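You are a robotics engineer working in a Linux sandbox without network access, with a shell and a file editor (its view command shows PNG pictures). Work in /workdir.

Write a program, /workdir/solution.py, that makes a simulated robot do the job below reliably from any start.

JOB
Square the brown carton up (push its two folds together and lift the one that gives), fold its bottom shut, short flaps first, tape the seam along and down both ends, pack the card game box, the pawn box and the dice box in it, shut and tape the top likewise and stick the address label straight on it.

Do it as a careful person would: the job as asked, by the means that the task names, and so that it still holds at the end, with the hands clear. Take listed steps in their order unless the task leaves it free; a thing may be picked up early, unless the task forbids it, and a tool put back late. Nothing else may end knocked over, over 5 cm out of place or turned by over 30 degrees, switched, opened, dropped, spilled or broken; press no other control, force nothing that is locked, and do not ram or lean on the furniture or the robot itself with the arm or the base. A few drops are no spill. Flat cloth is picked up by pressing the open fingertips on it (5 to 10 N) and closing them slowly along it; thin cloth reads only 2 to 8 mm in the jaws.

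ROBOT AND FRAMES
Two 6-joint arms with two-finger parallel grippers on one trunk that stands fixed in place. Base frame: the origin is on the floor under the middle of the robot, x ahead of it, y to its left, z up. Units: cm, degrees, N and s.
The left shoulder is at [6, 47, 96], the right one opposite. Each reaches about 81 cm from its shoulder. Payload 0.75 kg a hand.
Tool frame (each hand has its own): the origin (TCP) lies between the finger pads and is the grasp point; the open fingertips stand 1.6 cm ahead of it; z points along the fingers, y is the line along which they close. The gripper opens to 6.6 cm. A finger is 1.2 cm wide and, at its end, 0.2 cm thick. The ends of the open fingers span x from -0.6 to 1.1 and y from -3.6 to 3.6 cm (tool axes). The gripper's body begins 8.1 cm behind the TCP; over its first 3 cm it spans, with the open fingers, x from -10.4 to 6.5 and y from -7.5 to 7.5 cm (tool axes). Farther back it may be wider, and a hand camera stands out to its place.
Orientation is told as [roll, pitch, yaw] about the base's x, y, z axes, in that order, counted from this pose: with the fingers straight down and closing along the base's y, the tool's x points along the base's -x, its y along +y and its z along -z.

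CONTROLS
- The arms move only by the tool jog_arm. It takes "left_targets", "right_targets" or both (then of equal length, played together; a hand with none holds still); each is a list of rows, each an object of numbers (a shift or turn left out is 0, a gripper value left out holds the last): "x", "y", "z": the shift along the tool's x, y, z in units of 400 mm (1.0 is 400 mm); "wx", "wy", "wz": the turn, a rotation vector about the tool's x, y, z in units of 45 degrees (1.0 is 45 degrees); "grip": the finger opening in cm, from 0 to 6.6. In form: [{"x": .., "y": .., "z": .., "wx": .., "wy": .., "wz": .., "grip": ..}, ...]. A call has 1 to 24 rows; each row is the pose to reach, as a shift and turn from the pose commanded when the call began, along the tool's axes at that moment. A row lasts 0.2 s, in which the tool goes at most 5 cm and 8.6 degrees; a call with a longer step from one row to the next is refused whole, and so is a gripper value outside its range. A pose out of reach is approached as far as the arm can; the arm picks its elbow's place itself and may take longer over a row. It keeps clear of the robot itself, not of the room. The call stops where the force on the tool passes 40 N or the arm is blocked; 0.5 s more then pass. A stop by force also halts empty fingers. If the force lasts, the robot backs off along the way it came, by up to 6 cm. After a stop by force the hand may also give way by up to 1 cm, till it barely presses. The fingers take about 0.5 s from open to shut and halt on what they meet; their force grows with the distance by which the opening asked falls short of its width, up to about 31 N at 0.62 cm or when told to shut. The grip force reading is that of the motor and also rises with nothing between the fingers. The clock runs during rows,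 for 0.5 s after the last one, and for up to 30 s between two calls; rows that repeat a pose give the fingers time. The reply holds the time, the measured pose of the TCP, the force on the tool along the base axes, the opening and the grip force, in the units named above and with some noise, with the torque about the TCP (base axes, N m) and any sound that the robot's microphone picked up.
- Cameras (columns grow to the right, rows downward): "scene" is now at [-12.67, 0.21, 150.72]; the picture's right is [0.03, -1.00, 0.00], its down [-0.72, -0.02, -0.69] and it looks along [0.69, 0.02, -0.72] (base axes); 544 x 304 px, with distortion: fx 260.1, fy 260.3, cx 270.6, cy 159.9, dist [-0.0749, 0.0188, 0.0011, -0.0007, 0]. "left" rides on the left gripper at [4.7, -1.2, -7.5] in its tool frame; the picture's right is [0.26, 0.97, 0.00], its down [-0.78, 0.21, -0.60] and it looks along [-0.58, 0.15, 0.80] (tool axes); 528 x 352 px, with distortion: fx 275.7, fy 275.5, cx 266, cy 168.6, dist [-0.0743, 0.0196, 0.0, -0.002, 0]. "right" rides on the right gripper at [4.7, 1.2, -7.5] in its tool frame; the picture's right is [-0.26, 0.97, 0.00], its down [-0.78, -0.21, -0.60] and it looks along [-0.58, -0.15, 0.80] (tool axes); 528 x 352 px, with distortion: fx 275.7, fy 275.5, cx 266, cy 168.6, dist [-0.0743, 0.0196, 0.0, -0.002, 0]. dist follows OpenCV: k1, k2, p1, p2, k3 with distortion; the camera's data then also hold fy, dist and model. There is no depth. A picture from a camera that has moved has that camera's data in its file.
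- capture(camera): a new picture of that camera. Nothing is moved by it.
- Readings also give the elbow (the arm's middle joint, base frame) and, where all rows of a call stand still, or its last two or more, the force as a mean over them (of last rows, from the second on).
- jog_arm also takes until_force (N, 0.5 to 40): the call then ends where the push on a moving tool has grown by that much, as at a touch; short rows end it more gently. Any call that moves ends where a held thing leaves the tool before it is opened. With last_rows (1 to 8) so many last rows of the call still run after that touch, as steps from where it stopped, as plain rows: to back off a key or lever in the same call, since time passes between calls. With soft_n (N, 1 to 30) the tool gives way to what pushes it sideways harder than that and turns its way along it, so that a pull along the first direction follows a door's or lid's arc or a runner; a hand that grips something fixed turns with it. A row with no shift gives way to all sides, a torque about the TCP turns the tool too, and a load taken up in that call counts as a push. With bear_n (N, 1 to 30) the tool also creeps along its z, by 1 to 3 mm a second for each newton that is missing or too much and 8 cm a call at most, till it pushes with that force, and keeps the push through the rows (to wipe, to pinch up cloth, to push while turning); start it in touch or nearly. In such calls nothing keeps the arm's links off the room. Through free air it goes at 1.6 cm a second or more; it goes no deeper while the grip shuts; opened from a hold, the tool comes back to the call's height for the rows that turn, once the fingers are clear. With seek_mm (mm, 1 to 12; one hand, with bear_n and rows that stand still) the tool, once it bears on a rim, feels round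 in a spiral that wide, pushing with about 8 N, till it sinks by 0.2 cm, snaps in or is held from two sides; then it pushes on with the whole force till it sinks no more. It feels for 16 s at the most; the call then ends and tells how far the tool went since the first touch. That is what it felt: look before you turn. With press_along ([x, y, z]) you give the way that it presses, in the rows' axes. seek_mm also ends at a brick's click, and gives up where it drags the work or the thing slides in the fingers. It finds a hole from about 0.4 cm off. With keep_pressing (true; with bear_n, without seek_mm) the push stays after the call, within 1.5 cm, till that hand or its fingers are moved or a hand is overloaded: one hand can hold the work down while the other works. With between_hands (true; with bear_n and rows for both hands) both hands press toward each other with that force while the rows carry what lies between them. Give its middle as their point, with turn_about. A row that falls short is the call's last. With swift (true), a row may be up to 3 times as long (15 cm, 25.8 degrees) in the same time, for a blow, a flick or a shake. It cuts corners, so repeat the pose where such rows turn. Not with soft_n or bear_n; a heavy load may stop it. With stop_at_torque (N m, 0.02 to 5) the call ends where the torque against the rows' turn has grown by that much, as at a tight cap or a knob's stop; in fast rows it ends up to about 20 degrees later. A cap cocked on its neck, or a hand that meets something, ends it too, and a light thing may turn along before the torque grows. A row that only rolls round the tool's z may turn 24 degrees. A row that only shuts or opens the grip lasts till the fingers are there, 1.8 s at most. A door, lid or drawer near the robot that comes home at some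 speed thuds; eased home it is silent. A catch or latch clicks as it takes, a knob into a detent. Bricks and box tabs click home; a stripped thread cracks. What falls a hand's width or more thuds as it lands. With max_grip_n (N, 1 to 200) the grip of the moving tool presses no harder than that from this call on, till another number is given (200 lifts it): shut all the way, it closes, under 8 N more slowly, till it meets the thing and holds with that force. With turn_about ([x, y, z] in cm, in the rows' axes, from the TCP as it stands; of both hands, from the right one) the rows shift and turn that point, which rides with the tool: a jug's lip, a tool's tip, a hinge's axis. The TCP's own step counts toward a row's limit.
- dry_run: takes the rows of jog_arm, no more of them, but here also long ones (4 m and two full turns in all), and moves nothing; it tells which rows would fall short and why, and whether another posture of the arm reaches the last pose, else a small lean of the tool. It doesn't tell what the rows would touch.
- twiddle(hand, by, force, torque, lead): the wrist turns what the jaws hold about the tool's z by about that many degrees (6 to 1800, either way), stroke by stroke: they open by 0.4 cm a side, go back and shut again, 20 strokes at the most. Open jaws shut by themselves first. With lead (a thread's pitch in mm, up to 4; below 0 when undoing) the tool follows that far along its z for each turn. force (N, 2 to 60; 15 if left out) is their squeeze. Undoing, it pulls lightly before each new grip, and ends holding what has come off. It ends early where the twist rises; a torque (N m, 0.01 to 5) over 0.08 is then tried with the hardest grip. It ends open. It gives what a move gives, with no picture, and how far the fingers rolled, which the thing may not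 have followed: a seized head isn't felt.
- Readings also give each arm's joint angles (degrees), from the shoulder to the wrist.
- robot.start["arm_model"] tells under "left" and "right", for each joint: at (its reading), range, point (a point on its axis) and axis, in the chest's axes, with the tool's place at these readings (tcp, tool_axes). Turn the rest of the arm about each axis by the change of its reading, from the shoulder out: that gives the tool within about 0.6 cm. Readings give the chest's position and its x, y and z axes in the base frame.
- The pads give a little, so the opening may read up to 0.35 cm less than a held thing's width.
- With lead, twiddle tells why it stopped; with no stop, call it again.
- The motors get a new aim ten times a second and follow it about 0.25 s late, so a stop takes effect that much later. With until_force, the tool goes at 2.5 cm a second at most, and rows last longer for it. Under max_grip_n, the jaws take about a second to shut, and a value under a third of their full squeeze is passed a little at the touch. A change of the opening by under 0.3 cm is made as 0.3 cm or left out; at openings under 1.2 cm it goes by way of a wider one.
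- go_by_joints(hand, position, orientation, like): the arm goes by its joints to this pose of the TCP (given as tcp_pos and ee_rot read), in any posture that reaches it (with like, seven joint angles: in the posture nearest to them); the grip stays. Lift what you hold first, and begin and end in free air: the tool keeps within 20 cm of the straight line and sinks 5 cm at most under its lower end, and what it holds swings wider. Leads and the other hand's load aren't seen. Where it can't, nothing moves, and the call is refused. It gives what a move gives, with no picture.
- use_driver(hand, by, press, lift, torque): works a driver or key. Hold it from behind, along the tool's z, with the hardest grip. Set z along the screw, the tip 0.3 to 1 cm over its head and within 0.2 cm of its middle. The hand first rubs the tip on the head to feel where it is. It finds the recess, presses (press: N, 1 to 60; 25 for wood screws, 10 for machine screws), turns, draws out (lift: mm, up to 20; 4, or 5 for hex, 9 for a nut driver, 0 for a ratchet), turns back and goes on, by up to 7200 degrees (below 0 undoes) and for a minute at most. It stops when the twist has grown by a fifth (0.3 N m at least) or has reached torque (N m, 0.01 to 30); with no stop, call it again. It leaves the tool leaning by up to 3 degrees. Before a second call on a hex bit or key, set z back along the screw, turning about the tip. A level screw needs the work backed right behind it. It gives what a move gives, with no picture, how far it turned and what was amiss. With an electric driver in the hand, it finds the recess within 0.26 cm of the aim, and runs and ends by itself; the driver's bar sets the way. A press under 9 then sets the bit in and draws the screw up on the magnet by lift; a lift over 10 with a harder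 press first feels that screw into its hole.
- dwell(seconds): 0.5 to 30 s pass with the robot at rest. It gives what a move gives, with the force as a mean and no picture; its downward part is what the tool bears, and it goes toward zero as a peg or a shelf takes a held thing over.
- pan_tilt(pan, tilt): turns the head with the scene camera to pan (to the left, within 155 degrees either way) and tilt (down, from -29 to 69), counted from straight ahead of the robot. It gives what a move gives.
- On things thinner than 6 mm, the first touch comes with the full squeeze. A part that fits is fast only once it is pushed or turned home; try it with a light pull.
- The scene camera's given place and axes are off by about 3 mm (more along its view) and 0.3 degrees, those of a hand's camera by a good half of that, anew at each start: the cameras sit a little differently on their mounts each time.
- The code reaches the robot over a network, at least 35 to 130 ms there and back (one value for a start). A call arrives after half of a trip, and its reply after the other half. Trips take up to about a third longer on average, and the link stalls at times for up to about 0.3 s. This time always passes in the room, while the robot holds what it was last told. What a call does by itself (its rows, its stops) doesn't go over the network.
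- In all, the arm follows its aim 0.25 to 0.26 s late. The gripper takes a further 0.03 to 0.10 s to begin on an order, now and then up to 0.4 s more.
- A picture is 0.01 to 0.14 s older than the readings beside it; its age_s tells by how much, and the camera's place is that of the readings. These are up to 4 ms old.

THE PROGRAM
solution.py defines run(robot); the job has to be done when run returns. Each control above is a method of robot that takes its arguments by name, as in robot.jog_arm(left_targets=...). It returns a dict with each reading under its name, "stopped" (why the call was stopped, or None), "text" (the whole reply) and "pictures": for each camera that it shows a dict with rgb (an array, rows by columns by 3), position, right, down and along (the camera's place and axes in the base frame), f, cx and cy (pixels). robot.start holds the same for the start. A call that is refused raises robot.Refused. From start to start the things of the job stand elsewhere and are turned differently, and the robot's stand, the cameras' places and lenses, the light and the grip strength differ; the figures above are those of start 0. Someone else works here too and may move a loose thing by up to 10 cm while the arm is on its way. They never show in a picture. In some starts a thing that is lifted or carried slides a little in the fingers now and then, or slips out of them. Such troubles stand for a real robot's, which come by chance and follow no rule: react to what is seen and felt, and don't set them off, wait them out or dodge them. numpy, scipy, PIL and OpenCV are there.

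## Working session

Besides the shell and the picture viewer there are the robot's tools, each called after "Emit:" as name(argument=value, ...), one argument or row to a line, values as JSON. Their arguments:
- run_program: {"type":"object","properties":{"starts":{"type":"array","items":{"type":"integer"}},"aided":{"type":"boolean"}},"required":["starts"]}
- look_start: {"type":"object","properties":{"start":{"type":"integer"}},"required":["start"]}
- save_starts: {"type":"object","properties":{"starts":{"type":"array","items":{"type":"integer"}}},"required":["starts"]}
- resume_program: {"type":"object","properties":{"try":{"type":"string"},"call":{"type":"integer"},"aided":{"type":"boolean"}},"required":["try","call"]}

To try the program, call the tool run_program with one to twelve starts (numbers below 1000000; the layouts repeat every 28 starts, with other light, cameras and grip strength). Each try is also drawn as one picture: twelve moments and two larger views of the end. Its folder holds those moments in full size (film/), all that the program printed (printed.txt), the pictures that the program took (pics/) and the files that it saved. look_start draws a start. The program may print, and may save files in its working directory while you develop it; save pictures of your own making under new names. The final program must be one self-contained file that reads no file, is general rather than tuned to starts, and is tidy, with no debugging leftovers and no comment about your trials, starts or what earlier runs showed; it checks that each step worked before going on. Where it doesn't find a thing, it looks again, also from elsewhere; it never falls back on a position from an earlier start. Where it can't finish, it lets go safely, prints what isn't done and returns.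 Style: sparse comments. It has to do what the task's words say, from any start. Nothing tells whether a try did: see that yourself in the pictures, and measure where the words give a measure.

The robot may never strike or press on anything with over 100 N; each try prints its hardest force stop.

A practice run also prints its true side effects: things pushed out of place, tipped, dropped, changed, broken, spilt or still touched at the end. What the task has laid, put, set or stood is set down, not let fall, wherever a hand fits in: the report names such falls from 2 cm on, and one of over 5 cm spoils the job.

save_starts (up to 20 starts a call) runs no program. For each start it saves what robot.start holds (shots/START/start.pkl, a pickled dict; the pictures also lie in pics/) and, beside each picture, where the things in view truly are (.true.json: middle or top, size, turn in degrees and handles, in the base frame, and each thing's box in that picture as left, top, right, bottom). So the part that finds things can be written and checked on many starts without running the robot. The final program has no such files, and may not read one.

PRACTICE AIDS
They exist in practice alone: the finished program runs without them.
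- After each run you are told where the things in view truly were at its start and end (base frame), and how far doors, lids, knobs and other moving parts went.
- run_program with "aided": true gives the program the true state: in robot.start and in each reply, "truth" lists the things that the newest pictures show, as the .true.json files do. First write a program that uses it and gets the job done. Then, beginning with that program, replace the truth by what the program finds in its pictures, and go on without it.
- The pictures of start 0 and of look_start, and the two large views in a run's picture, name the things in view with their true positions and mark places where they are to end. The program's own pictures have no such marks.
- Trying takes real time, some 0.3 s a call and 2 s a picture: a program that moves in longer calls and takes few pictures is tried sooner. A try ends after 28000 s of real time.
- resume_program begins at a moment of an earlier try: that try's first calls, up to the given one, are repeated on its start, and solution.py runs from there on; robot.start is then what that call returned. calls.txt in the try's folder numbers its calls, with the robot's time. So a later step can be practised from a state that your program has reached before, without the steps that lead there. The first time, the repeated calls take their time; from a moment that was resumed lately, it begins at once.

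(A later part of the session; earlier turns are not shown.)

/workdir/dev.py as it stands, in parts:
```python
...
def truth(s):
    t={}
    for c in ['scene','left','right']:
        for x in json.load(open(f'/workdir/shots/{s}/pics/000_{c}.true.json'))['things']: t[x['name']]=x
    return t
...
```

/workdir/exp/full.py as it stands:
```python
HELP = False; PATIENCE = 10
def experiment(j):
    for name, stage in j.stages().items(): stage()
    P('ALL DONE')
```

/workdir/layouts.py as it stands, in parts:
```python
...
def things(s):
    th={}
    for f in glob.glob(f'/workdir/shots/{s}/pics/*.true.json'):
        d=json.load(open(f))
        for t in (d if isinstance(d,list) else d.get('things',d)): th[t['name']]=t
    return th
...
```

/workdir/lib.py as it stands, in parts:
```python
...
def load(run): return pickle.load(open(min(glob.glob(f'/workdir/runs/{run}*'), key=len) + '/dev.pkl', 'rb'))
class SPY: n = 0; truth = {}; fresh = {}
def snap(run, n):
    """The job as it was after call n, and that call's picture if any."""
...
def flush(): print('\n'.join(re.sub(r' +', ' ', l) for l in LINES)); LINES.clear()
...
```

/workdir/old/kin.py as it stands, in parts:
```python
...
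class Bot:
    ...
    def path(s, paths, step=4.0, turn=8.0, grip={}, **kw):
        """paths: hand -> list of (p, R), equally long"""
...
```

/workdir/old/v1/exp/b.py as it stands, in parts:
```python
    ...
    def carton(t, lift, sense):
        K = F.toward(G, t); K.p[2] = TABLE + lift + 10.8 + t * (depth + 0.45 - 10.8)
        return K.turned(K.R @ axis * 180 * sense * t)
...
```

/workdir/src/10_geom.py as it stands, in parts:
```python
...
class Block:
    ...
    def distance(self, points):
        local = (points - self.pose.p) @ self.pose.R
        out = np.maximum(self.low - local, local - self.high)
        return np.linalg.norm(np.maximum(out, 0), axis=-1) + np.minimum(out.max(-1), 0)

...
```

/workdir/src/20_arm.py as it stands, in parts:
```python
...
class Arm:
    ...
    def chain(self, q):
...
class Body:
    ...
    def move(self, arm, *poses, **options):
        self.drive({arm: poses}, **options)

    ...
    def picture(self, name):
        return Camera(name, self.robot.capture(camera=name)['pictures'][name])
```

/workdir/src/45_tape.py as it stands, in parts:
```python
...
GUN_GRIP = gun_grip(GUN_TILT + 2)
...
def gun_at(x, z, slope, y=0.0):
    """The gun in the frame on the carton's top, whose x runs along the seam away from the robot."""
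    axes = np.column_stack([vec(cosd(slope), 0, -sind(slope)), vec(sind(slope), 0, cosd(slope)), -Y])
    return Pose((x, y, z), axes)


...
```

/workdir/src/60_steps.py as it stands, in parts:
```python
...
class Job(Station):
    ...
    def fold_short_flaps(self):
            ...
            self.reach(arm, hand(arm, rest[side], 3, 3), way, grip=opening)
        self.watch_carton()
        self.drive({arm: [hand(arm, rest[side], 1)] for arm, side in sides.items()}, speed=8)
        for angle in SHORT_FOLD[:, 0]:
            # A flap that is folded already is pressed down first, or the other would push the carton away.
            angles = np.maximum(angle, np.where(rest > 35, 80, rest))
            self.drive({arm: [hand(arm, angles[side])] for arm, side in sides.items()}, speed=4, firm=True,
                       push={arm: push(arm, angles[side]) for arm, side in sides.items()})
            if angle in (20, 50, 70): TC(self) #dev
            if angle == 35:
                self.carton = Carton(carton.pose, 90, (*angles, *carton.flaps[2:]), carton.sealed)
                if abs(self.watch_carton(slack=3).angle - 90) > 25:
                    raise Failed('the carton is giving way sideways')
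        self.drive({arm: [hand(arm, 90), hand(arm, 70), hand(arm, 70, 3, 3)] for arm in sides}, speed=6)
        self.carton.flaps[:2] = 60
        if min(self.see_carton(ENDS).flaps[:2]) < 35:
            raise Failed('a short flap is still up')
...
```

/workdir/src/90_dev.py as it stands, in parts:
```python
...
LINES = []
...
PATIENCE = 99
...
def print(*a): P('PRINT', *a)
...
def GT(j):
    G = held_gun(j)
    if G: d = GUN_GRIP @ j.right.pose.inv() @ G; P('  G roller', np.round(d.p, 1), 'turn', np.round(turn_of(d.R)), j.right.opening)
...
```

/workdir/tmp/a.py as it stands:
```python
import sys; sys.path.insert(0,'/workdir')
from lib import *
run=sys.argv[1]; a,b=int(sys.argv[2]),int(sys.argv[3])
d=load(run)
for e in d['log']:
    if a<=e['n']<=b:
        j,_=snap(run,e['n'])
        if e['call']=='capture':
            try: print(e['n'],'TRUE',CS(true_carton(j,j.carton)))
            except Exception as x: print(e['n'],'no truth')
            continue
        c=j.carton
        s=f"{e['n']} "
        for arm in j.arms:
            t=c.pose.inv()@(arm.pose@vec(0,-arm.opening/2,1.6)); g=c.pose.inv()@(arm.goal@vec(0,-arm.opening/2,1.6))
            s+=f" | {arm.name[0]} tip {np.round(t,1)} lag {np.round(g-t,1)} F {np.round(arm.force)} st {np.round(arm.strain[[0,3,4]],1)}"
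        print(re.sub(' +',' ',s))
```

```bash
cd /workdir && ./lg 084_start45 | cut -c1-160; ./lg 085_start45 | cut -c1-160; python3 tmp/a.py 084_start45 62 71 | grep -v TRUE; ./lg 083_start47 | grep -n "far\|near\|top f\|PRINT\|roller\|SOUND" | cut -c1-330; ./tapes 083_start47 083_start44
```

```text
runs/084_start45
[57] see [42 -13 89] yaw -60.1 th 101.8 [0 0 0 0] q0.97 err [-0.3 -0.2] 0.2 th+2 [0 0 -1 -0]
[61] C [42.3 -12.8 89] yaw -59.7 th 95.8 [15 18 1 0]
[63] see [41.6 -12.4 89] yaw -56.9 th 92.8 [35 35 0 0] q0.83 err [-0.3 -0.2] 2.7 th+1 [0 -3 -1 -0]
[65] C [41.8 -12.3 89] yaw -59.8 th 91.2 [56 53 1 0]
[67] C [41.7 -12.3 89] yaw -59.8 th 91.1 [78 71 1 0]
[73] see [42 -12.6 89] yaw -57.7 th 92.4 [66 60 0 0] q0.97 err [-0 -0.3] 1.9 th+0 [-0 -4 -1 -0]
[73] OK
[73] real time 50.22
runs/085_start45
[87] see [42.8 -14.3 89] yaw -59.1 th 92.0 [57 18 0 0] q0.96 err [-0.1 -0.2] 1.6 th+2 [-0 3 -0 -0]
[91] C [43.1 -14.2 89.1] yaw -60.9 th 90.1 [91 21 0 0]
[93] see [43.2 -14.8 89] yaw -58.8 th 91.0 [80 35 0 0] q0.87 err [-0.2 -0.1] 2.1 th+1 [-12 4 -0 -0]
[95] C [43.4 -14.6 89] yaw -60.9 th 89.5 [92 46 0 0]
[97] C [43.4 -14.7 89] yaw -61.0 th 89.5 [92 68 0 0]
[103] see [43.1 -14.6 89] yaw -60.6 th 91.5 [63 63 0 0] q0.99 err [-0 -0.1] 0.7 th+2 [0 -3 -0 -0]
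[103] OK
[103] real time 40.78
62 | l tip [-8.3 -0.9 9.5] lag [ 0.4 -0. 0.2] F [-7. 12. -0.] st [-0. 0.1 1. ] | r tip [7.5 1.1 9.6] lag [ 0.5 -0.2 0.1] F [ 3. -3. 2.] st [ 0.6 -0.1 -0.4]
64 | l tip [-7.1 -0.9 8.5] lag [0.3 0.1 0.1] F [-3. 6. 3.] st [-0.1 0.3 0.9] | r tip [6. 0.9 8.3] lag [ 0.8 -0. 0.4] F [ 4. -0. 4.] st [ 0.2 -0.3 -0.2]
66 | l tip [-6.3 -1. 6.9] lag [ 0.3 0.1 -0.1] F [ 6. -8. 5.] st [-0.1 0.4 0.6] | r tip [5.3 0.8 6.4] lag [0.7 0.1 0.4] F [-0. 1. 6.] st [-0.4 -0.5 0.2]
68 | l tip [-6.3 -1. 4.6] lag [0.4 0.1 0.3] F [ 5. -10. 4.] st [-0.2 0.3 0.3] | r tip [6. 0.7 4.4] lag [-0. 0.2 0.5] F [-1. 3. 6.] st [-1.2 -0.4 0.2]
69 | l tip [-6.6 -0.8 1.7] lag [ 0.1 -0.1 0.8] F [-4. 6. 2.] st [-0.2 0.1 -0.1] | r tip [7.1 1.1 2.5] lag [-0.6 -0.2 -0. ] F [-0. 2. 16.] st [-1.3 0.1 -0.2]
70 | l tip [-7. -1. 12.7] lag [-0.1 0.1 -0.1] F [-0. -1. -3.] st [-0. 0. -0.] | r tip [ 7.2 1. 12.2] lag [-0.1 -0.1 0.4] F [-4. -2. -2.] st [-0. -0. -0.]
71 | l tip [-63.6 15.9 17.4] lag [-0.1 0. 0.1] F [-3. -0. -4.] st [-0. 0. 0.] | r tip [ 7.2 0.9 12.4] lag [-0.1 -0.1 0.2] F [-3. -1. -2.] st [-0. -0. -0.]
44:[132] G roller [3.2 -0.3 -9] turn [-0 19 -0] 2.18
45:[174] G roller [5.6 0.1 -2.6] turn [0 2 0] 2.18
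46:[181] PRINT the tape has not stuck all along; trying again
62:[227] G roller [-0.1 -0.3 -0.1] turn [1 1 -0] 2.18
63:[235] far f4.8 sk4 sl0.0 y-0.3 (12.3,8.3,-7.3) (12.4,8.4,-7.2) (12.2,8.3,-7.2) (11.4,8.4,-7.0) (11.6,4.8,-8.4) (11.5,5.7,-8.0) (11.5,5.3,-8.0) (11.6,5.1,-7.7) (11.6,5.0,-8.7) (11.4,5.5,-8.3) (11.5,5.4,-8.3) (11.6,5.0,-8.2) (11.8,1.2,-9.0) (11.7,1.6,-8.8) (11.7,1.8,-8.8) (11.7,1.3,-8.7) (11.5,4.8,-9.4) (11.4,5.1,-8.9) (11.4,5.
64:[252] top f4.8 sk0 sl-0.0 y0.0 (9.2,0.9,1.6)R (8.6,0.4,1.8) (6.3,0.7,1.6)R (3.6,0.7,1.6)R (0.8,0.9,1.6)R (-2.0,0.9,1.6)R (-4.3,0.7,1.6)R (-6.9,0.8,1.6)R (-8.9,0.9,1.5)R
65:[261] near f5.4 sk0 sl-0.0 y0.4 (-13.2,1.5,-1.2)R (-13.1,1.3,-1.1) (-13.0,1.5,-3.9)R
66:[264] SOUND heard: snap
67:[266] G roller [-0.3 -1.3 -1] turn [-1 4 -4] 2.21
155:[567] G roller [0.7 -0.3 -2.8] turn [1 7 -1] 2.18
156:[582] SOUND heard: snap, rip
157:[582] far f4.8 sk4 sl0.0 y-1.6 (-18.9,1.2,3.4)S (12.7,2.3,-5.1) (12.7,2.6,-5.2) (12.8,2.7,-5.3) (12.8,2.2,-5.2) (12.7,1.6,-5.3) (12.6,1.7,-5.4)R (12.7,1.2,-2.5)S
158:[618] top f4.8 sk0 sl1.0 y-3.1 (9.2,2.2,1.6) (8.7,1.2,1.6)R (6.2,1.5,1.6)R (3.4,1.8,1.6)R (0.7,1.9,1.6)R (-1.6,2.0,1.5) (-1.6,2.1,1.6) (-1.7,2.0,1.6) (-2.4,1.6,2.1)R (0.5,1.1,1.6)R (0.6,1.1,1.6) (-1.6,0.7,1.6)R (-4.2,0.8,1.6)R (-6.0,1.1,1.5) (-5.9,1.0,1.6) (-6.0,1.0,1.5) (-7.1,0.7,2.2)R (-4.2,0.1,1.6)R (-4.1,0.2,1.6) (-6.0,0
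159:[625] near f5.4 sk0 sl0.6 y-2.7 (-13.0,0.7,-1.1) (-12.9,0.7,-1.2)R (-12.8,1.1,-4.1)R
160:[628] SOUND heard: snap
161:[630] G roller [0.6 -1.4 -3.9] turn [-2 10 -4] 2.2
```

View /workdir/tmp/m.png

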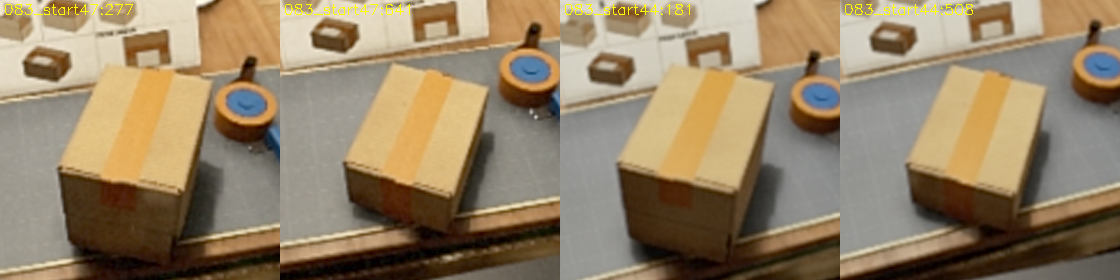

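```bash
cd /workdir; sed -n 129,148p src/90_dev.py; sed -n 181,188p src/90_dev.py; cat > tmp/g.py <<'E'
import sys; sys.path.insert(0,'/workdir')
from lib import *
run=sys.argv[1]; a,b=int(sys.argv[2]),int(sys.argv[3])
d=load(run)
for e in d['log']:
    if a<=e['n']<=b:
        j,_=snap(run,e['n'])
        try: GT(j); LINES[-1]+=' '+' '.join(e['fn'][-4:])+f" sq {j.right.squeeze}"
        except Exception as x: pass
flush()
E
python3 tmp/g.py 083_start47 122 134;  python3 tmp/g.py 083_start47 558 570; grep -h "G roller" runs/08[03]*/log.txt runs/07[45]*/log.txt | sed -E 's/.*turn \[ *(\S+) +(\S+) +(\S+)\].*/\2/' | tr '\n' ' '
```

```text
def true_box(job, name):
    t = SPY.truth[name]; return W(job) @ flat_pose(*t['centre'][:2], t['yaw'] + 90)
def true_gun(job):
    t = next((t for k, t in SPY.truth.items() if 'tape gun' in k), None)
    K = W(job) @ flat_pose(*t['centre'][:2], t['yaw'], 78.8) if t else job.board @ flat_pose(-0.5, -31.6, 10.4, 2.9)
    return K @ Pose((14.15, -5.1, 0))
def held_gun(j):
    t = next((t for k, t in SPY.fresh.items() if 'tape gun' in k), None)
    if not t: return None
    K = W(j).inv() @ j.right.pose @ GUN_GRIP.inv()
    def f(x):
        G = K.nudged(x)
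        return np.r_[(G @ vec(-14.15, 5.1, 0) - t['centre']) / 0.03, (G @ vec(-23.4, 3.35, 0) - t['handles'][0]) / 0.04, (np.degrees(np.arccos(G.R[2, 2])) - t['tilt']) / 0.3, wrap(G.yaw - t['yaw']) / (0.3 + 0.05 / np.hypot(*G.R[:2, 0])), x[:3] / 3]
    return W(j) @ K.nudged(least_squares(f, np.zeros(6)).x)
def GT(j):
    G = held_gun(j)
    if G: d = GUN_GRIP @ j.right.pose.inv() @ G; P('  G roller', np.round(d.p, 1), 'turn', np.round(turn_of(d.R)), j.right.opening)
def true_pose(j, name):
    if name == 'tape gun': return true_gun(j)
    p = true_box(j, 'address label' if name == 'label' else name); return p
def TR(s, push):
    G = held_gun(s.body)
    if push.any() or SPY.last.get('heard'):
        p = s.top.inv() @ G.p if G else s.roller(); ROLL.append(f"({p[0]:.1f},{p[1]:.1f},{p[2]:.1f}){SPY.last.get('heard', '')[:1].upper()}")
def DROP(j, name): pass
def INSIDE(j):
    floor = flat_pose(*j.carton.pose.p[:2], j.carton.pose.yaw)
    P('  boxes', *[f"{n[0]} {np.round(floor.inv() @ W(j) @ SPY.fresh[n]['centre'], 1)} {wrap(SPY.fresh[n]['yaw'] + 90 - floor.yaw, 180):.0f}/{SPY.fresh[n]['tilt']}" for n in BOXES if n in SPY.fresh and n not in j.things])
[122] G roller [-1.2 1.5 7.7] turn [ -2. -47. 4.] 6.61 take_gun confirm look picture sq 0.1
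[123] G roller [-1.2 1.5 7.6] turn [ -2. -47. 4.] 6.61 reach move drive play sq 0.0
[124] G roller [-3.6 1.7 10.3] turn [ -1. -47. 4.] 5.51 take_gun move drive play sq 0.1
[125] G roller [-3.8 1.6 10.1] turn [ -2. -47. 4.] 5.51 take_gun settle drive play sq 0.1
[126] G roller [-3.8 1.6 10.1] turn [ -2. -47. 4.] 5.51 seal take_gun confirm picture sq 0.1
[127] G roller [-7. 1.6 13.3] turn [ -2. -47. 4.] 5.51 lower move drive play sq 0.1
[128] G roller [-7. 1.6 13.4] turn [ -2. -47. 4.] 2.29 seal take_gun seize grip sq 10.1
[129] G roller [-0.2 0. 0.2] turn [ 0. 0. -0.] 2.2 take_gun move drive play sq 9.9
[130] G roller [-0.2 0. 0.4] turn [-1. -0. -0.] 2.18 insist seal take_gun grip sq 32.1
[131] G roller [-0.2 -0. 0.4] turn [-1. 0. -0.] 2.18 take_gun move drive play sq 32.4
[132] G roller [ 3.2 -0.3 -9. ] turn [-0. 19. -0.] 2.18 glide move drive play sq 33.3
[133] G roller [ 3.2 -0.2 -9. ] turn [ 1. 18. -1.] 2.18 lay_tape move drive play sq 32.7
[134] G roller [ 3.2 -0.2 -8.8] turn [-1. 19. -0.] 2.18 go move drive play sq 32.5
[558] G roller [-3.6 -0.2 10.4] turn [ 0. -47. -0.] 5.51 take_gun move drive play sq 0.0
[559] G roller [-3.6 0.2 10.4] turn [ -0. -47. 0.] 5.51 take_gun settle drive play sq 0.0
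[560] G roller [-3.5 0.1 10.2] turn [ 0. -47. -0.] 5.51 take_gun settle drive play sq 0.0
[561] G roller [-3.5 0.1 10.2] turn [ 0. -47. -0.] 5.51 seal take_gun confirm picture sq 0.0
[562] G roller [-6.9 0.2 13.1] turn [ 0. -47. 0.] 5.51 lower move drive play sq 0.0
[563] G roller [-7. -0. 13.4] turn [ 0. -47. -0.] 2.2 seal take_gun seize grip sq 10.1
[564] G roller [-0. 0. 0.3] turn [ 0. 0. -0.] 2.2 take_gun move drive play sq 9.4
[565] G roller [-0.1 -0. 0.2] turn [ 2. -0. -0.] 2.18 insist seal take_gun grip sq 32.2
[566] G roller [-0. -0.1 0.4] turn [ 0. -0. -0.] 2.18 take_gun move drive play sq 32.5
[567] G roller [ 0.7 -0.3 -2.8] turn [ 1. 7. -1.] 2.18 glide move drive play sq 32.7
[568] G roller [ 0.9 -0.3 -2.4] turn [-2. 7. -1.] 2.18 lay_tape move drive play sq 32.3
[569] G roller [ 0.8 -0.3 -2.6] turn [ 0. 7. -1.] 2.18 go move drive play sq 31.8
[570] G roller [ 0.8 -0.2 -2.8] turn [ 3. 7. -1.] 2.18 go move drive play sq 31.9
0. 2. -1. 1. 4. 3. 0. 1. 2. 2. 2. 2. -1. 2. -1. 1. -0. 3. 2. 2. 1. 3. 2. 3. 3. 3. 3. 2. 1. 1. -0. 0. 3. 3. -0. 2. 2. 2. -1. 1. 1. 2. 1. -0. 1. 0. 0. 1. 3. 2. 2. 2. 0. 2. -1. 1. 19. 2. 1. 4. 7. 10. 1. 1. -0. -0. 0. 3. 0. 3. 2. 4. 1. 5. 1. 3. -1. 2. 3. 3. -0. 2. 1. -0. 3. 5. 3. 3. 2. 2. 1. 3. 
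```

```bash
cd /workdir && cat > tmp/h.py <<'E'
import sys; sys.path.insert(0,'/workdir')
from lib import *
for run,n in [('083_start47',132),('083_start47',227),('083_start47',567),('083_start44',None),('083_start46',None)]:
    d=load(run)
    if n is None: n=[e['n'] for e in d['log'] if 'glide' in e['fn']][0]
    j,_=snap(run,n); j0,_=snap(run,n-1); a=j.right
    stops=j.way_back[::-1]
    tr=np.vstack([np.linspace(x,y,12) for x,y in zip(stops,stops[1:])])
    print(run,n,np.round(stops[0]),np.round(stops[2]), 'err',np.round(a.errors[:6],1),'clock',[e['clock'] for e in d['log'] if e['n'] in (n-1,n)], 'read',j0.right.joints,a.joints)
    pts=np.array([a.chain(q)[0]@a.cargo+a.errors[12:] for q in tr])
    print('  range',np.round(pts.min((0,1))),np.round(pts.max((0,1))), {k:round(float(b.distance(pts.reshape(-1,3)).min()),1) for k,b in j.things.items() if k in ('table','stand','carton','leaflet')})
    print('  ', [(k,t['centre']) for k,t in SPY.truth.items() if not any(w in k for w in ('carton','box','label','gun','board'))])
E
python3 tmp/h.py; ./pic 2 1.0 083_start47:18 083_start47:122
```

```text
083_start47 132 [   9.   16.   84.    0.   80. -175.] [-14.  16.  84.   0.  80. -65.] err [-1.3 -0.1  0.1  4.3  1.8 -5.1] clock [259.7, 264.5] read [  10.3   16.4   83.5   -4.2   78.2 -170.1] [-12.9  16.5  83.4  -4.1  78.7 -59.9]
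  range [ 36. -75.  81.] [ 67. -33. 106.] {'table': 5.5, 'stand': 17.1, 'leaflet': 6.8, 'carton': 6.2}
   []
083_start47 227 [   9.   16.   83.    0.   80. -175.] [-14.  16.  83.   0.  80. -65.] err [-1.2 -0.2  0.2  4.4  1.8 -5.1] clock [408.7, 413.6] read [  10.2   16.7   83.1   -4.1   78.6 -170.2] [-13.   17.   82.8  -4.   78.8 -60. ]
  range [ 36. -75.  81.] [ 67. -33. 106.] {'table': 5.5, 'stand': 17.3, 'leaflet': 6.6, 'carton': 6.4}
   []
083_start47 567 [   8.   17.   83.    0.   81. -177.] [-14.  17.  83.   0.  81. -65.] err [-1.2 -0.3  0.   4.3  2.1 -5. ] clock [965.3, 970.2] read [   9.    17.5   81.9   -4.6   78.9 -171.5] [-13.   17.5  81.9  -4.5  78.8 -60.2]
  range [ 36. -75.  81.] [ 68. -34. 106.] {'table': 5.5, 'stand': 17.5, 'leaflet': 6.2, 'carton': 9.4}
   [('mug', [85.2, 28.6, 79.8]), ('teaspoon', [86.9, 15.7, 75.7])]
083_start44 132 [  3.  22.  75.   0.  83. 168.] [-14.  22.  75.   0.  83. -65.] err [-0.5 -0.1  0.1  0.7  0.  -3.1] clock [253.5, 258.9] read [  3.7  22.1  75.   -0.5  83.  171.8] [-13.7  22.6  74.2  -0.6  83.4  23.8]
  range [ 35. -70.  81.] [ 70. -35. 106.] {'table': 5.5, 'stand': 14.3, 'leaflet': 6.9, 'carton': 10.6}
   []
083_start46 133 [-13.  11.  91.   0.  78. 166.] [-14.  11.  91.   0.  78. -65.] err [-0.2  0.2 -0.3  2.2  0.6 -2.5] clock [257.6, 263.1] read [-13.   11.   90.9  -2.7  77.7 167.8] [-13.7  11.   90.6  -2.7  77.7  -8.4]
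  range [ 29. -70.  81.] [ 63. -40. 106.] {'table': 5.5, 'stand': 8.6, 'leaflet': 7.1, 'carton': 12.4}
   []
```

View /workdir/tmp/m.png

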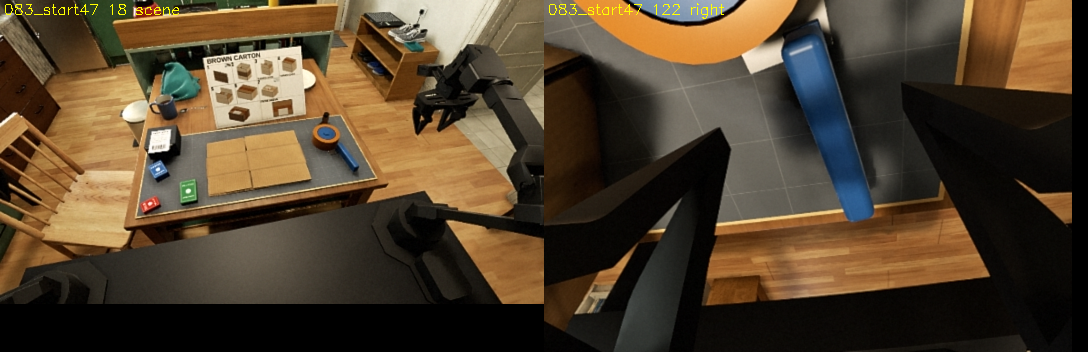

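```bash
cd /workdir && cat > exp/gp.py <<'E'
HELP=False; PATIENCE=3
def experiment(j):
    j.picture('right'); GT(j); j.picture('scene')
    j.move(j.right, j.carton.rim @ gun_at(16, -3, 90, -14) @ GUN_GRIP, speed=12)
    j.picture('right'); GT(j); j.picture('scene')
E
NODRY=1 ./mk exp/gp.py "083_start47:132 083_start47:227 083_start47:567" 0; cat src/35_sight.py; sed -n 1,203p src/10_geom.py | grep -n "def \|class "
```

```text
def likeness(camera, colour, grey):
    """For each pixel, from -1 to 1, whether it has this colour; grey is the mat's colour in this camera."""
    red, green, blue = np.moveaxis(np.log((cv2.GaussianBlur(camera.image, (0, 0), 0.5) + 10) / (grey + 10)), -1, 0)
    warm, yellow = red - green, green - blue
    lead = {'green': lambda: np.minimum(-warm - 0.14, yellow),
            'blue': lambda: np.minimum(blue - red - 0.2, -2 * yellow - 0.08),
            'red': lambda: np.minimum(warm - 0.27, warm - 1.3 * yellow - 0.15),
            'brown': lambda: np.min([yellow + warm / 2 - 0.25, 2 * warm + 0.1, 1.3 * yellow + 0.35 - warm], 0),
            'white': lambda: np.minimum(green - 0.25, 0.75 - 3 * np.hypot(warm, yellow)) / 2}[colour]()
    lit = np.clip(camera.image.max(-1) / 15 - 0.8, 0.05, 1) if colour == 'brown' else 1
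    return np.clip(lead / 0.12, -lit, 1).astype(np.float32)


def parallelogram(corner, a, b):
    return np.array([corner, corner + a, corner + a + b, corner + b])


def box_faces(low, high):
    sides = np.diag(vec(*high) - low)
    return np.array([parallelogram(low + far * sides[k], sides[k - 1], sides[k - 2]) for k in range(3) for far in (0, 1)])


def in_view(eye, points, faces):
    """Which of the points no face hides."""
    a, b = faces[:, 1] - faces[:, 0], faces[:, 3] - faces[:, 0]
    frames = np.linalg.inv(np.stack([a, b, np.cross(a, b)], 1))
    start, rays = (eye - faces[:, :1]) @ frames, (points - eye) @ frames
    part = -start[..., 2] / (rays[..., 2] + 1e-9)
    hits = np.abs(start[..., :2] + part[..., None] * rays[..., :2] - 0.5).max(-1) < 0.495
    return ~(hits & (part > 0) & ((1 - part) * np.linalg.norm(points - eye, axis=1) > 0.7)).any(0)


def climb(score, x, steps):
    """The values near x with the best score."""
    options = dict(initial_simplex=np.vstack([x, x + np.diag(steps)]), xatol=0.1, fatol=1.0, maxfev=45 * len(x))
    return minimize(lambda x: -score(x), x, method='Nelder-Mead', options=options).x


def search(score, guesses, steps, keep=4):
    best = max((climb(score, vec(*x), steps) for x in sorted(guesses, key=score)[-keep:]), key=score)
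    return climb(score, climb(score, best, steps / 2), -steps / 5)


class Sight:
    """Judges how well a shape of one colour agrees with a picture.

    A shape is a set of four-sided faces and, for each of their edges, how plainly it should show."""
    FINE = 3

    def __init__(self, camera, evidence, hidden):
        self.camera = camera
        self.coarse = evidence * ~hidden
        self.evidence = cv2.resize(self.coarse, None, fx=self.FINE, fy=self.FINE)
        self.tones = cv2.GaussianBlur(np.log(camera.image + 25), (0, 0), 0.5)
        self.tones[hidden] = np.nan

    def cover(self, faces, margin=0):
        """The shape's silhouette and the evidence round it."""
        uv, size = (self.camera.project(faces) + 0.5) * self.FINE - 0.5, np.array(self.evidence.shape[::-1])
        low = np.clip(uv.min((0, 1)).astype(int) - margin, 0, size - 1)
        high = np.clip(uv.max((0, 1)).astype(int) + margin + 2, low + 1, size)
        mask = np.zeros((high - low)[::-1], np.uint8)
        for face in np.round((uv - low) * 16).astype(np.int32):
            cv2.fillConvexPoly(mask, face, 1, shift=4)
        return mask, self.evidence[low[1]:high[1], low[0]:high[0]]

    def edges(self, faces, weights):
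        """Length in pixels and strength, from 0 to 1, of the pieces of edge that are in view."""
        starts, runs = faces[weights > 0], (np.roll(faces, -1, 1) - faces)[weights > 0]
        points = (starts[:, None] + runs[:, None] * np.linspace(0.07, 0.93, 8)[:, None]).reshape(-1, 3)
        uv = self.camera.project(points)
        along = np.repeat(uv[7::8] - uv[::8], 8, 0) / 7
        length = np.linalg.norm(along, axis=1) + 1e-6
        normal = 0.8 * along[:, ::-1] * (1, -1) / length[:, None]
        step = np.linalg.norm(np.subtract(*self.camera.pixels([uv + normal, uv - normal], self.tones)), axis=1)
        shown = in_view(self.camera.pose.p, points, faces) & ~np.isnan(step)
        return (length * np.repeat(weights[weights > 0], 8))[shown], step[shown] / (step[shown] + 0.3)

    def score(self, faces, weights):
        mask, evidence = self.cover(faces)
        length, strength = self.edges(faces, weights)
        return cv2.mean(evidence, mask)[0] * cv2.countNonZero(mask) / self.FINE ** 2 + 2.5 * length @ (strength - 0.15)

    def quality(self, faces):
        """How much more of the colour there is inside the shape than just outside, less for what doesn't show."""
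        centimetre = self.FINE * self.camera.f[0] / np.linalg.norm(faces.mean((0, 1)) - self.camera.pose.p)
        mask, evidence = self.cover(faces, int(1.5 * centimetre))
        away = cv2.distanceTransform(1 - mask, cv2.DIST_L2, 3) / centimetre
        plain, ring = np.abs(evidence) > 0.52, (away > 0.5) & (away < 1.4)
        inside, outside = evidence[plain & (mask > 0)] > 0, evidence[plain & ring] > 0
        if not len(inside) or not len(outside):
            return 0.0
        shown = (evidence[mask > 0] != 0).mean() * np.isfinite(self.camera.sample(faces)).mean()
        return inside.mean() - outside.mean() - (1 - shown) ** 2

    def patches(self, board, z, size, count=4):
        """Where, on this level over the board, the colour is most like a patch of this size."""
        points = ground(self.camera, board, np.add(MAT, 12), 0.5, z)[1]
        colour = np.nan_to_num(self.camera.sample(points, self.coarse)).clip(0)
        response = cv2.GaussianBlur(colour, (0, 0), 0.7 * size) - cv2.GaussianBlur(colour, (0, 0), 1.4 * size)
        tops = (response == cv2.dilate(response, np.ones((11, 11)))) & (response > 0.08)
        return points[tops][np.argsort(-response[tops])[:count]]
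19:class Failed(Exception):
23:class Jammed(Failed):
27:def vec(*a):
31:def unit(v):
35:def turn(w):
39:def turn_of(R):
43:def from_rpy(angles):
47:def to_rpy(R):
51:def aim(z, y):
58:def sind(a):
62:def cosd(a):
66:def wrap(a, period=360):
70:def heading(azimuth, dip=0):
74:def pointing(azimuth, dip):
79:class Pose:
80:    def __init__(self, p=(0, 0, 0), R=np.eye(3)):
83:    def __matmul__(self, other):
88:    def inv(self):
91:    def shifted(self, d):
94:    def turned(self, w, about=None):
98:    def nudged(self, x):
101:    def minus(self, other):
104:    def toward(self, other, part):
108:    def yaw(self):
112:def flat_pose(x, y, yaw, z=TABLE):
116:class Block:
119:    def __init__(self, pose, low, high):
122:    def distance(self, points):
127:    def points(self, count=2):
131:class Camera:
132:    def __init__(self, name, picture):
140:    def at(self, pose):
145:    def project(self, points):
156:    def pixels(self, uv, image=None):
166:    def sample(self, points, image=None):
169:    def covered(self, solids):
177:    def across(self, points, tangents, reach, half=0.4):
187:def peaks(response):
197:def saturation(rgb):
201:def tip(p, R, at=(0, 0, 1.6)):
```

Emit:
resume_program(
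  try="083_start47",
  call=132,
  aided=true,
)

```text
start 47: the program ran to its end; ended at 268 s after 5 calls; force stops 0; side effects: swap carton back bottom is still touched; swap carton front bottom is still touched; swap gun is still touched; picture: runs/086_start47/film.png
truly, at the start (base frame, cm): brown carton middle [48.1, -0.5, 76.1], turned -91.0 degrees; card game box middle [37.9, 17.2, 77.0], turned -88.0 degrees; brown carton inside top [43.6, -0.4, 84.2], turned -91.0 degrees; pawn box middle [49.5, 28.3, 77.4], turned -63.0 degrees; dice box middle [35.3, 30.3, 76.9], turned 22.0 degrees; address label middle [59.6, 26.7, 83.4], turned -91.0 degrees; brown carton back bottom flap middle [38.6, -16.3, 77.0], turned to 0.0 degrees (shut 90.0, open 0.0); brown carton front bottom flap middle [38.9, -0.3, 76.1], turned to 0.0 degrees (shut 90.0, open 0.0); brown carton left bottom flap middle [39.4, 2.7, 76.7], turned to 0.0 degrees (shut 90.0, open 0.0); brown carton back wall middle [47.7, -16.5, 77.0], turned to 178.0 degrees (shut 90.0, open 0.0); packing board middle [49.9, -8.6, 75.4], turned -91.0 degrees; brown carton left wall middle [48.1, 2.5, 76.7], turned to 2.0 degrees (shut 90.0, open 0.0); brown carton back top flap middle [56.9, -16.7, 77.0], turned to 0.0 degrees (shut 90.0, open 0.0); brown carton front top flap middle [57.2, -0.7, 76.1], turned to 0.0 degrees (shut 90.0, open 0.0); brown carton left top flap middle [56.9, 2.3, 76.7], turned to 0.0 degrees (shut 90.0, open 0.0); label feeder middle [62.2, 26.7, 79.6], turned -91.0 degrees
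truly, at the end (base frame, cm): brown carton middle [45.9, -8.4, 89.0], turned 149.0 degrees; card game box middle [37.9, 17.2, 77.0], turned -88.0 degrees; brown carton inside top [41.7, -15.4, 93.5], turned 149.0 degrees; pawn box middle [49.5, 28.3, 77.4], turned -63.0 degrees; dice box middle [35.3, 30.3, 76.9], turned 22.0 degrees; address label middle [59.6, 26.7, 83.4], turned -91.0 degrees; brown carton right bottom flap middle [35.9, -11.7, 93.2], turned to 96.7 degrees (shut 90.0, open 0.0); brown carton front bottom flap middle [43.8, -11.9, 94.1], turned to 90.4 degrees (shut 90.0, open 0.0); brown carton right wall middle [32.3, -9.8, 89.0], turned to 92.3 degrees (shut 90.0, open 0.0); brown carton back bottom flap middle [40.1, -19.2, 94.1], turned to 90.4 degrees (shut 90.0, open 0.0); blue tape gun middle [55.0, -34.5, 100.5], turned 62.0 degrees; brown carton back wall middle [38.0, -22.7, 89.0], turned to 87.7 degrees (shut 90.0, open 0.0); brown carton left bottom flap middle [47.9, -19.4, 93.4], turned to 94.4 degrees (shut 90.0, open 0.0); brown carton right top flap middle [32.4, -9.8, 80.3], turned to 0.0 degrees (shut 90.0, open 0.0); brown carton left wall middle [51.5, -21.3, 89.0], turned to 92.3 degrees (shut 90.0, open 0.0); brown carton back top flap middle [38.1, -22.6, 79.9], turned to 2.2 degrees (shut 90.0, open 0.0)
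truly, parts that move: brown carton back bottom flap turns from 90 (shut) to 0 (open) degrees: 0 at the start, -2.4 to 90.4 on the way, 90.4 at the end; brown carton front bottom flap turns from 90 (shut) to 0 (open) degrees: 0 at the start, 0 to 90.4 on the way, 90.4 at the end; brown carton left bottom flap turns from 90 (shut) to 0 (open) degrees: 0 at the start, 0 to 156.6 on the way, 94.4 at the end; brown carton back wall turns from 90 (shut) to 0 (open) degrees: 178 at the start, 45 to 178 on the way, 87.7 at the end; brown carton left wall turns from 90 (shut) to 0 (open) degrees: 2 at the start, 2 to 135 on the way, 92.3 at the end; brown carton back top flap turns from 90 (shut) to 0 (open) degrees: 0 at the start, -0.6 to 4.6 on the way, 2.2 at the end; brown carton front top flap turns from 90 (shut) to 0 (open) degrees: 0 at the start, -0.9 to 1.2 on the way, -0.6 at the end; brown carton left top flap turns from 90 (shut) to 0 (open) degrees: 0 at the start, 0 to 0 on the way, 0 at the end
```

```bash
cd /workdir && ./pic 2 1.0 086_start47:133 134 136 137; ./lg 086_start47; sed -n 131,203p src/10_geom.py
```

```text
runs/086_start47
[133] G roller [3.2 -0.3 -8.9] turn [-2 19 -0] 2.18
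[136] G roller [3.4 -0.2 -8.5] turn [-3 18 0] 2.18
[137] real time 10.11
class Camera:
    def __init__(self, name, picture):
        self.name, self.image = name, np.asarray(picture['rgb'], np.float32)
        axes = np.column_stack([picture[k] for k in ('right', 'down', 'along')])
        self.pose = Pose(picture['position'], Rotation.from_matrix(axes).as_matrix())
        self.f = vec(picture['f'], picture.get('fy', picture['f']))
        self.centre = vec(picture['cx'], picture['cy'])
        self.dist = np.array(picture.get('dist', np.zeros(5)), float)

    def at(self, pose):
        other = copy.copy(self)
        other.pose = pose
        return other

    def project(self, points):
        c = (points - self.pose.p) @ self.pose.R
        depth = np.maximum(c[..., 2], 1e-3)
        x, y = c[..., 0] / depth, c[..., 1] / depth
        k1, k2, p1, p2, k3 = self.dist
        r2 = np.minimum(x * x + y * y, 2.5)
        gain = 1 + r2 * (k1 + r2 * (k2 + r2 * k3))
        u = x * gain + 2 * p1 * x * y + p2 * (r2 + 2 * x * x)
        v = y * gain + 2 * p2 * x * y + p1 * (r2 + 2 * y * y)
        return np.clip(np.stack([u, v], -1) * self.f + self.centre, -3000, 3000)

    def pixels(self, uv, image=None):
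        """Values at these pixels; not a number outside the picture."""
        image = self.image if image is None else image
        uv = np.asarray(uv, np.float32)
        flat = uv.reshape(-1, 2)
        padded = np.resize(flat, (len(flat) // 1024 + 1, 1024, 2))
        out = cv2.remap(image, padded, None, cv2.INTER_LINEAR, borderMode=cv2.BORDER_CONSTANT,
                        borderValue=(np.nan,) * 4)
        return out.reshape(-1, *image.shape[2:])[:len(flat)].reshape(*uv.shape[:-1], *image.shape[2:])

    def sample(self, points, image=None):
        return self.pixels(self.project(points), image)

    def covered(self, solids):
        """The pixels of these convex solids, each given by its corners."""
        mask = np.zeros(self.image.shape[:2], np.uint8)
        for corners in solids:
            if ((corners - self.pose.p) @ self.pose.R[:, 2]).min() > 0.5:
                cv2.fillConvexPoly(mask, cv2.convexHull(np.round(self.project(corners)).astype(np.int32)), 1)
        return mask > 0

    def across(self, points, tangents, reach, half=0.4):
        """Colour profiles across lines, in half pixels from their left to their right as seen."""
        uv = self.project(points)
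        along = self.project(points + tangents * half) - uv
        normal = np.c_[-along[:, 1], along[:, 0]] / (np.linalg.norm(along, axis=1, keepdims=True) + 1e-9)
        steps = np.arange(-reach, reach + 0.01, 0.5)[None, :, None] * normal[:, None]
        profiles = sum(self.pixels((uv + k * along)[:, None] + steps) for k in (-1, -0.5, 0, 0.5, 1)) / 5
        return uv, normal, profiles


def peaks(response):
    """Offset (pixels from the middle) and height of each profile's best inner peak."""
    response = np.nan_to_num(response)
    rows, best = np.arange(len(response)), response.argmax(1)
    inner = np.clip(best, 1, response.shape[1] - 2)
    a, b, c = (response[rows, inner + k] for k in (-1, 0, 1))
    fine = np.clip(0.5 * (a - c) / (a - 2 * b + c - 1e-9), -0.5, 0.5)
    return (inner + fine - (response.shape[1] - 1) / 2) / 2, np.where(best == inner, b, 0)


def saturation(rgb):
    return (rgb.max(-1) - rgb.min(-1)) / (rgb.max(-1) + 5)


def tip(p, R, at=(0, 0, 1.6)):
    """The tool pose that puts the fingertips, or another point of the tool, at p."""
    return Pose(np.asarray(p, float) - R @ np.asarray(at, float), R)
```

View /workdir/tmp/m.png

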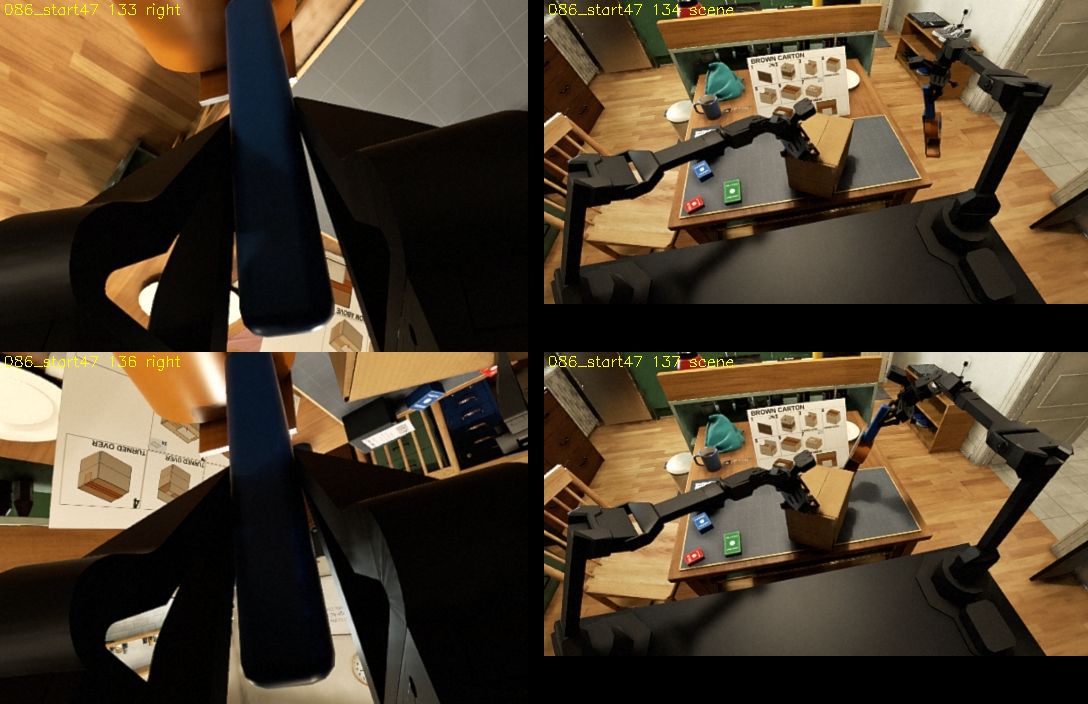

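```bash
cd /workdir && sed -i 's/if angle in (20, 50, 70): TC(self) #dev/if angle in (50,): TC(self) #dev/' src/60_steps.py && ./mk exp/full.py && time ./dryall 0 3 7 11 | grep -v "^1[0-9][0-9] right\|finger finger fold_long" | cut -c1-200 | tail -20
```

```text
== 0 shift 7.68 lean (0, 0) gun (0, 0) gun (0, 0) gun (0, 0) gun (0, 0) 
== 3 shift 6 lean (15, 0) gun (0, 0) gun (0, 0) gun (0, 0) gun (0, 0) 
== 7 shift 11.83 lean (0, 0) gun (0, 0) gun (0, 0) gun (0, 0) gun (0, 0) 
== 11 shift 6 lean (0, 10) gun (0, 0) gun (0, 0) gun (0, 0) gun (0, 0) 
real	0m42.866s
user	1m24.681s
sys	0m0.477s
```

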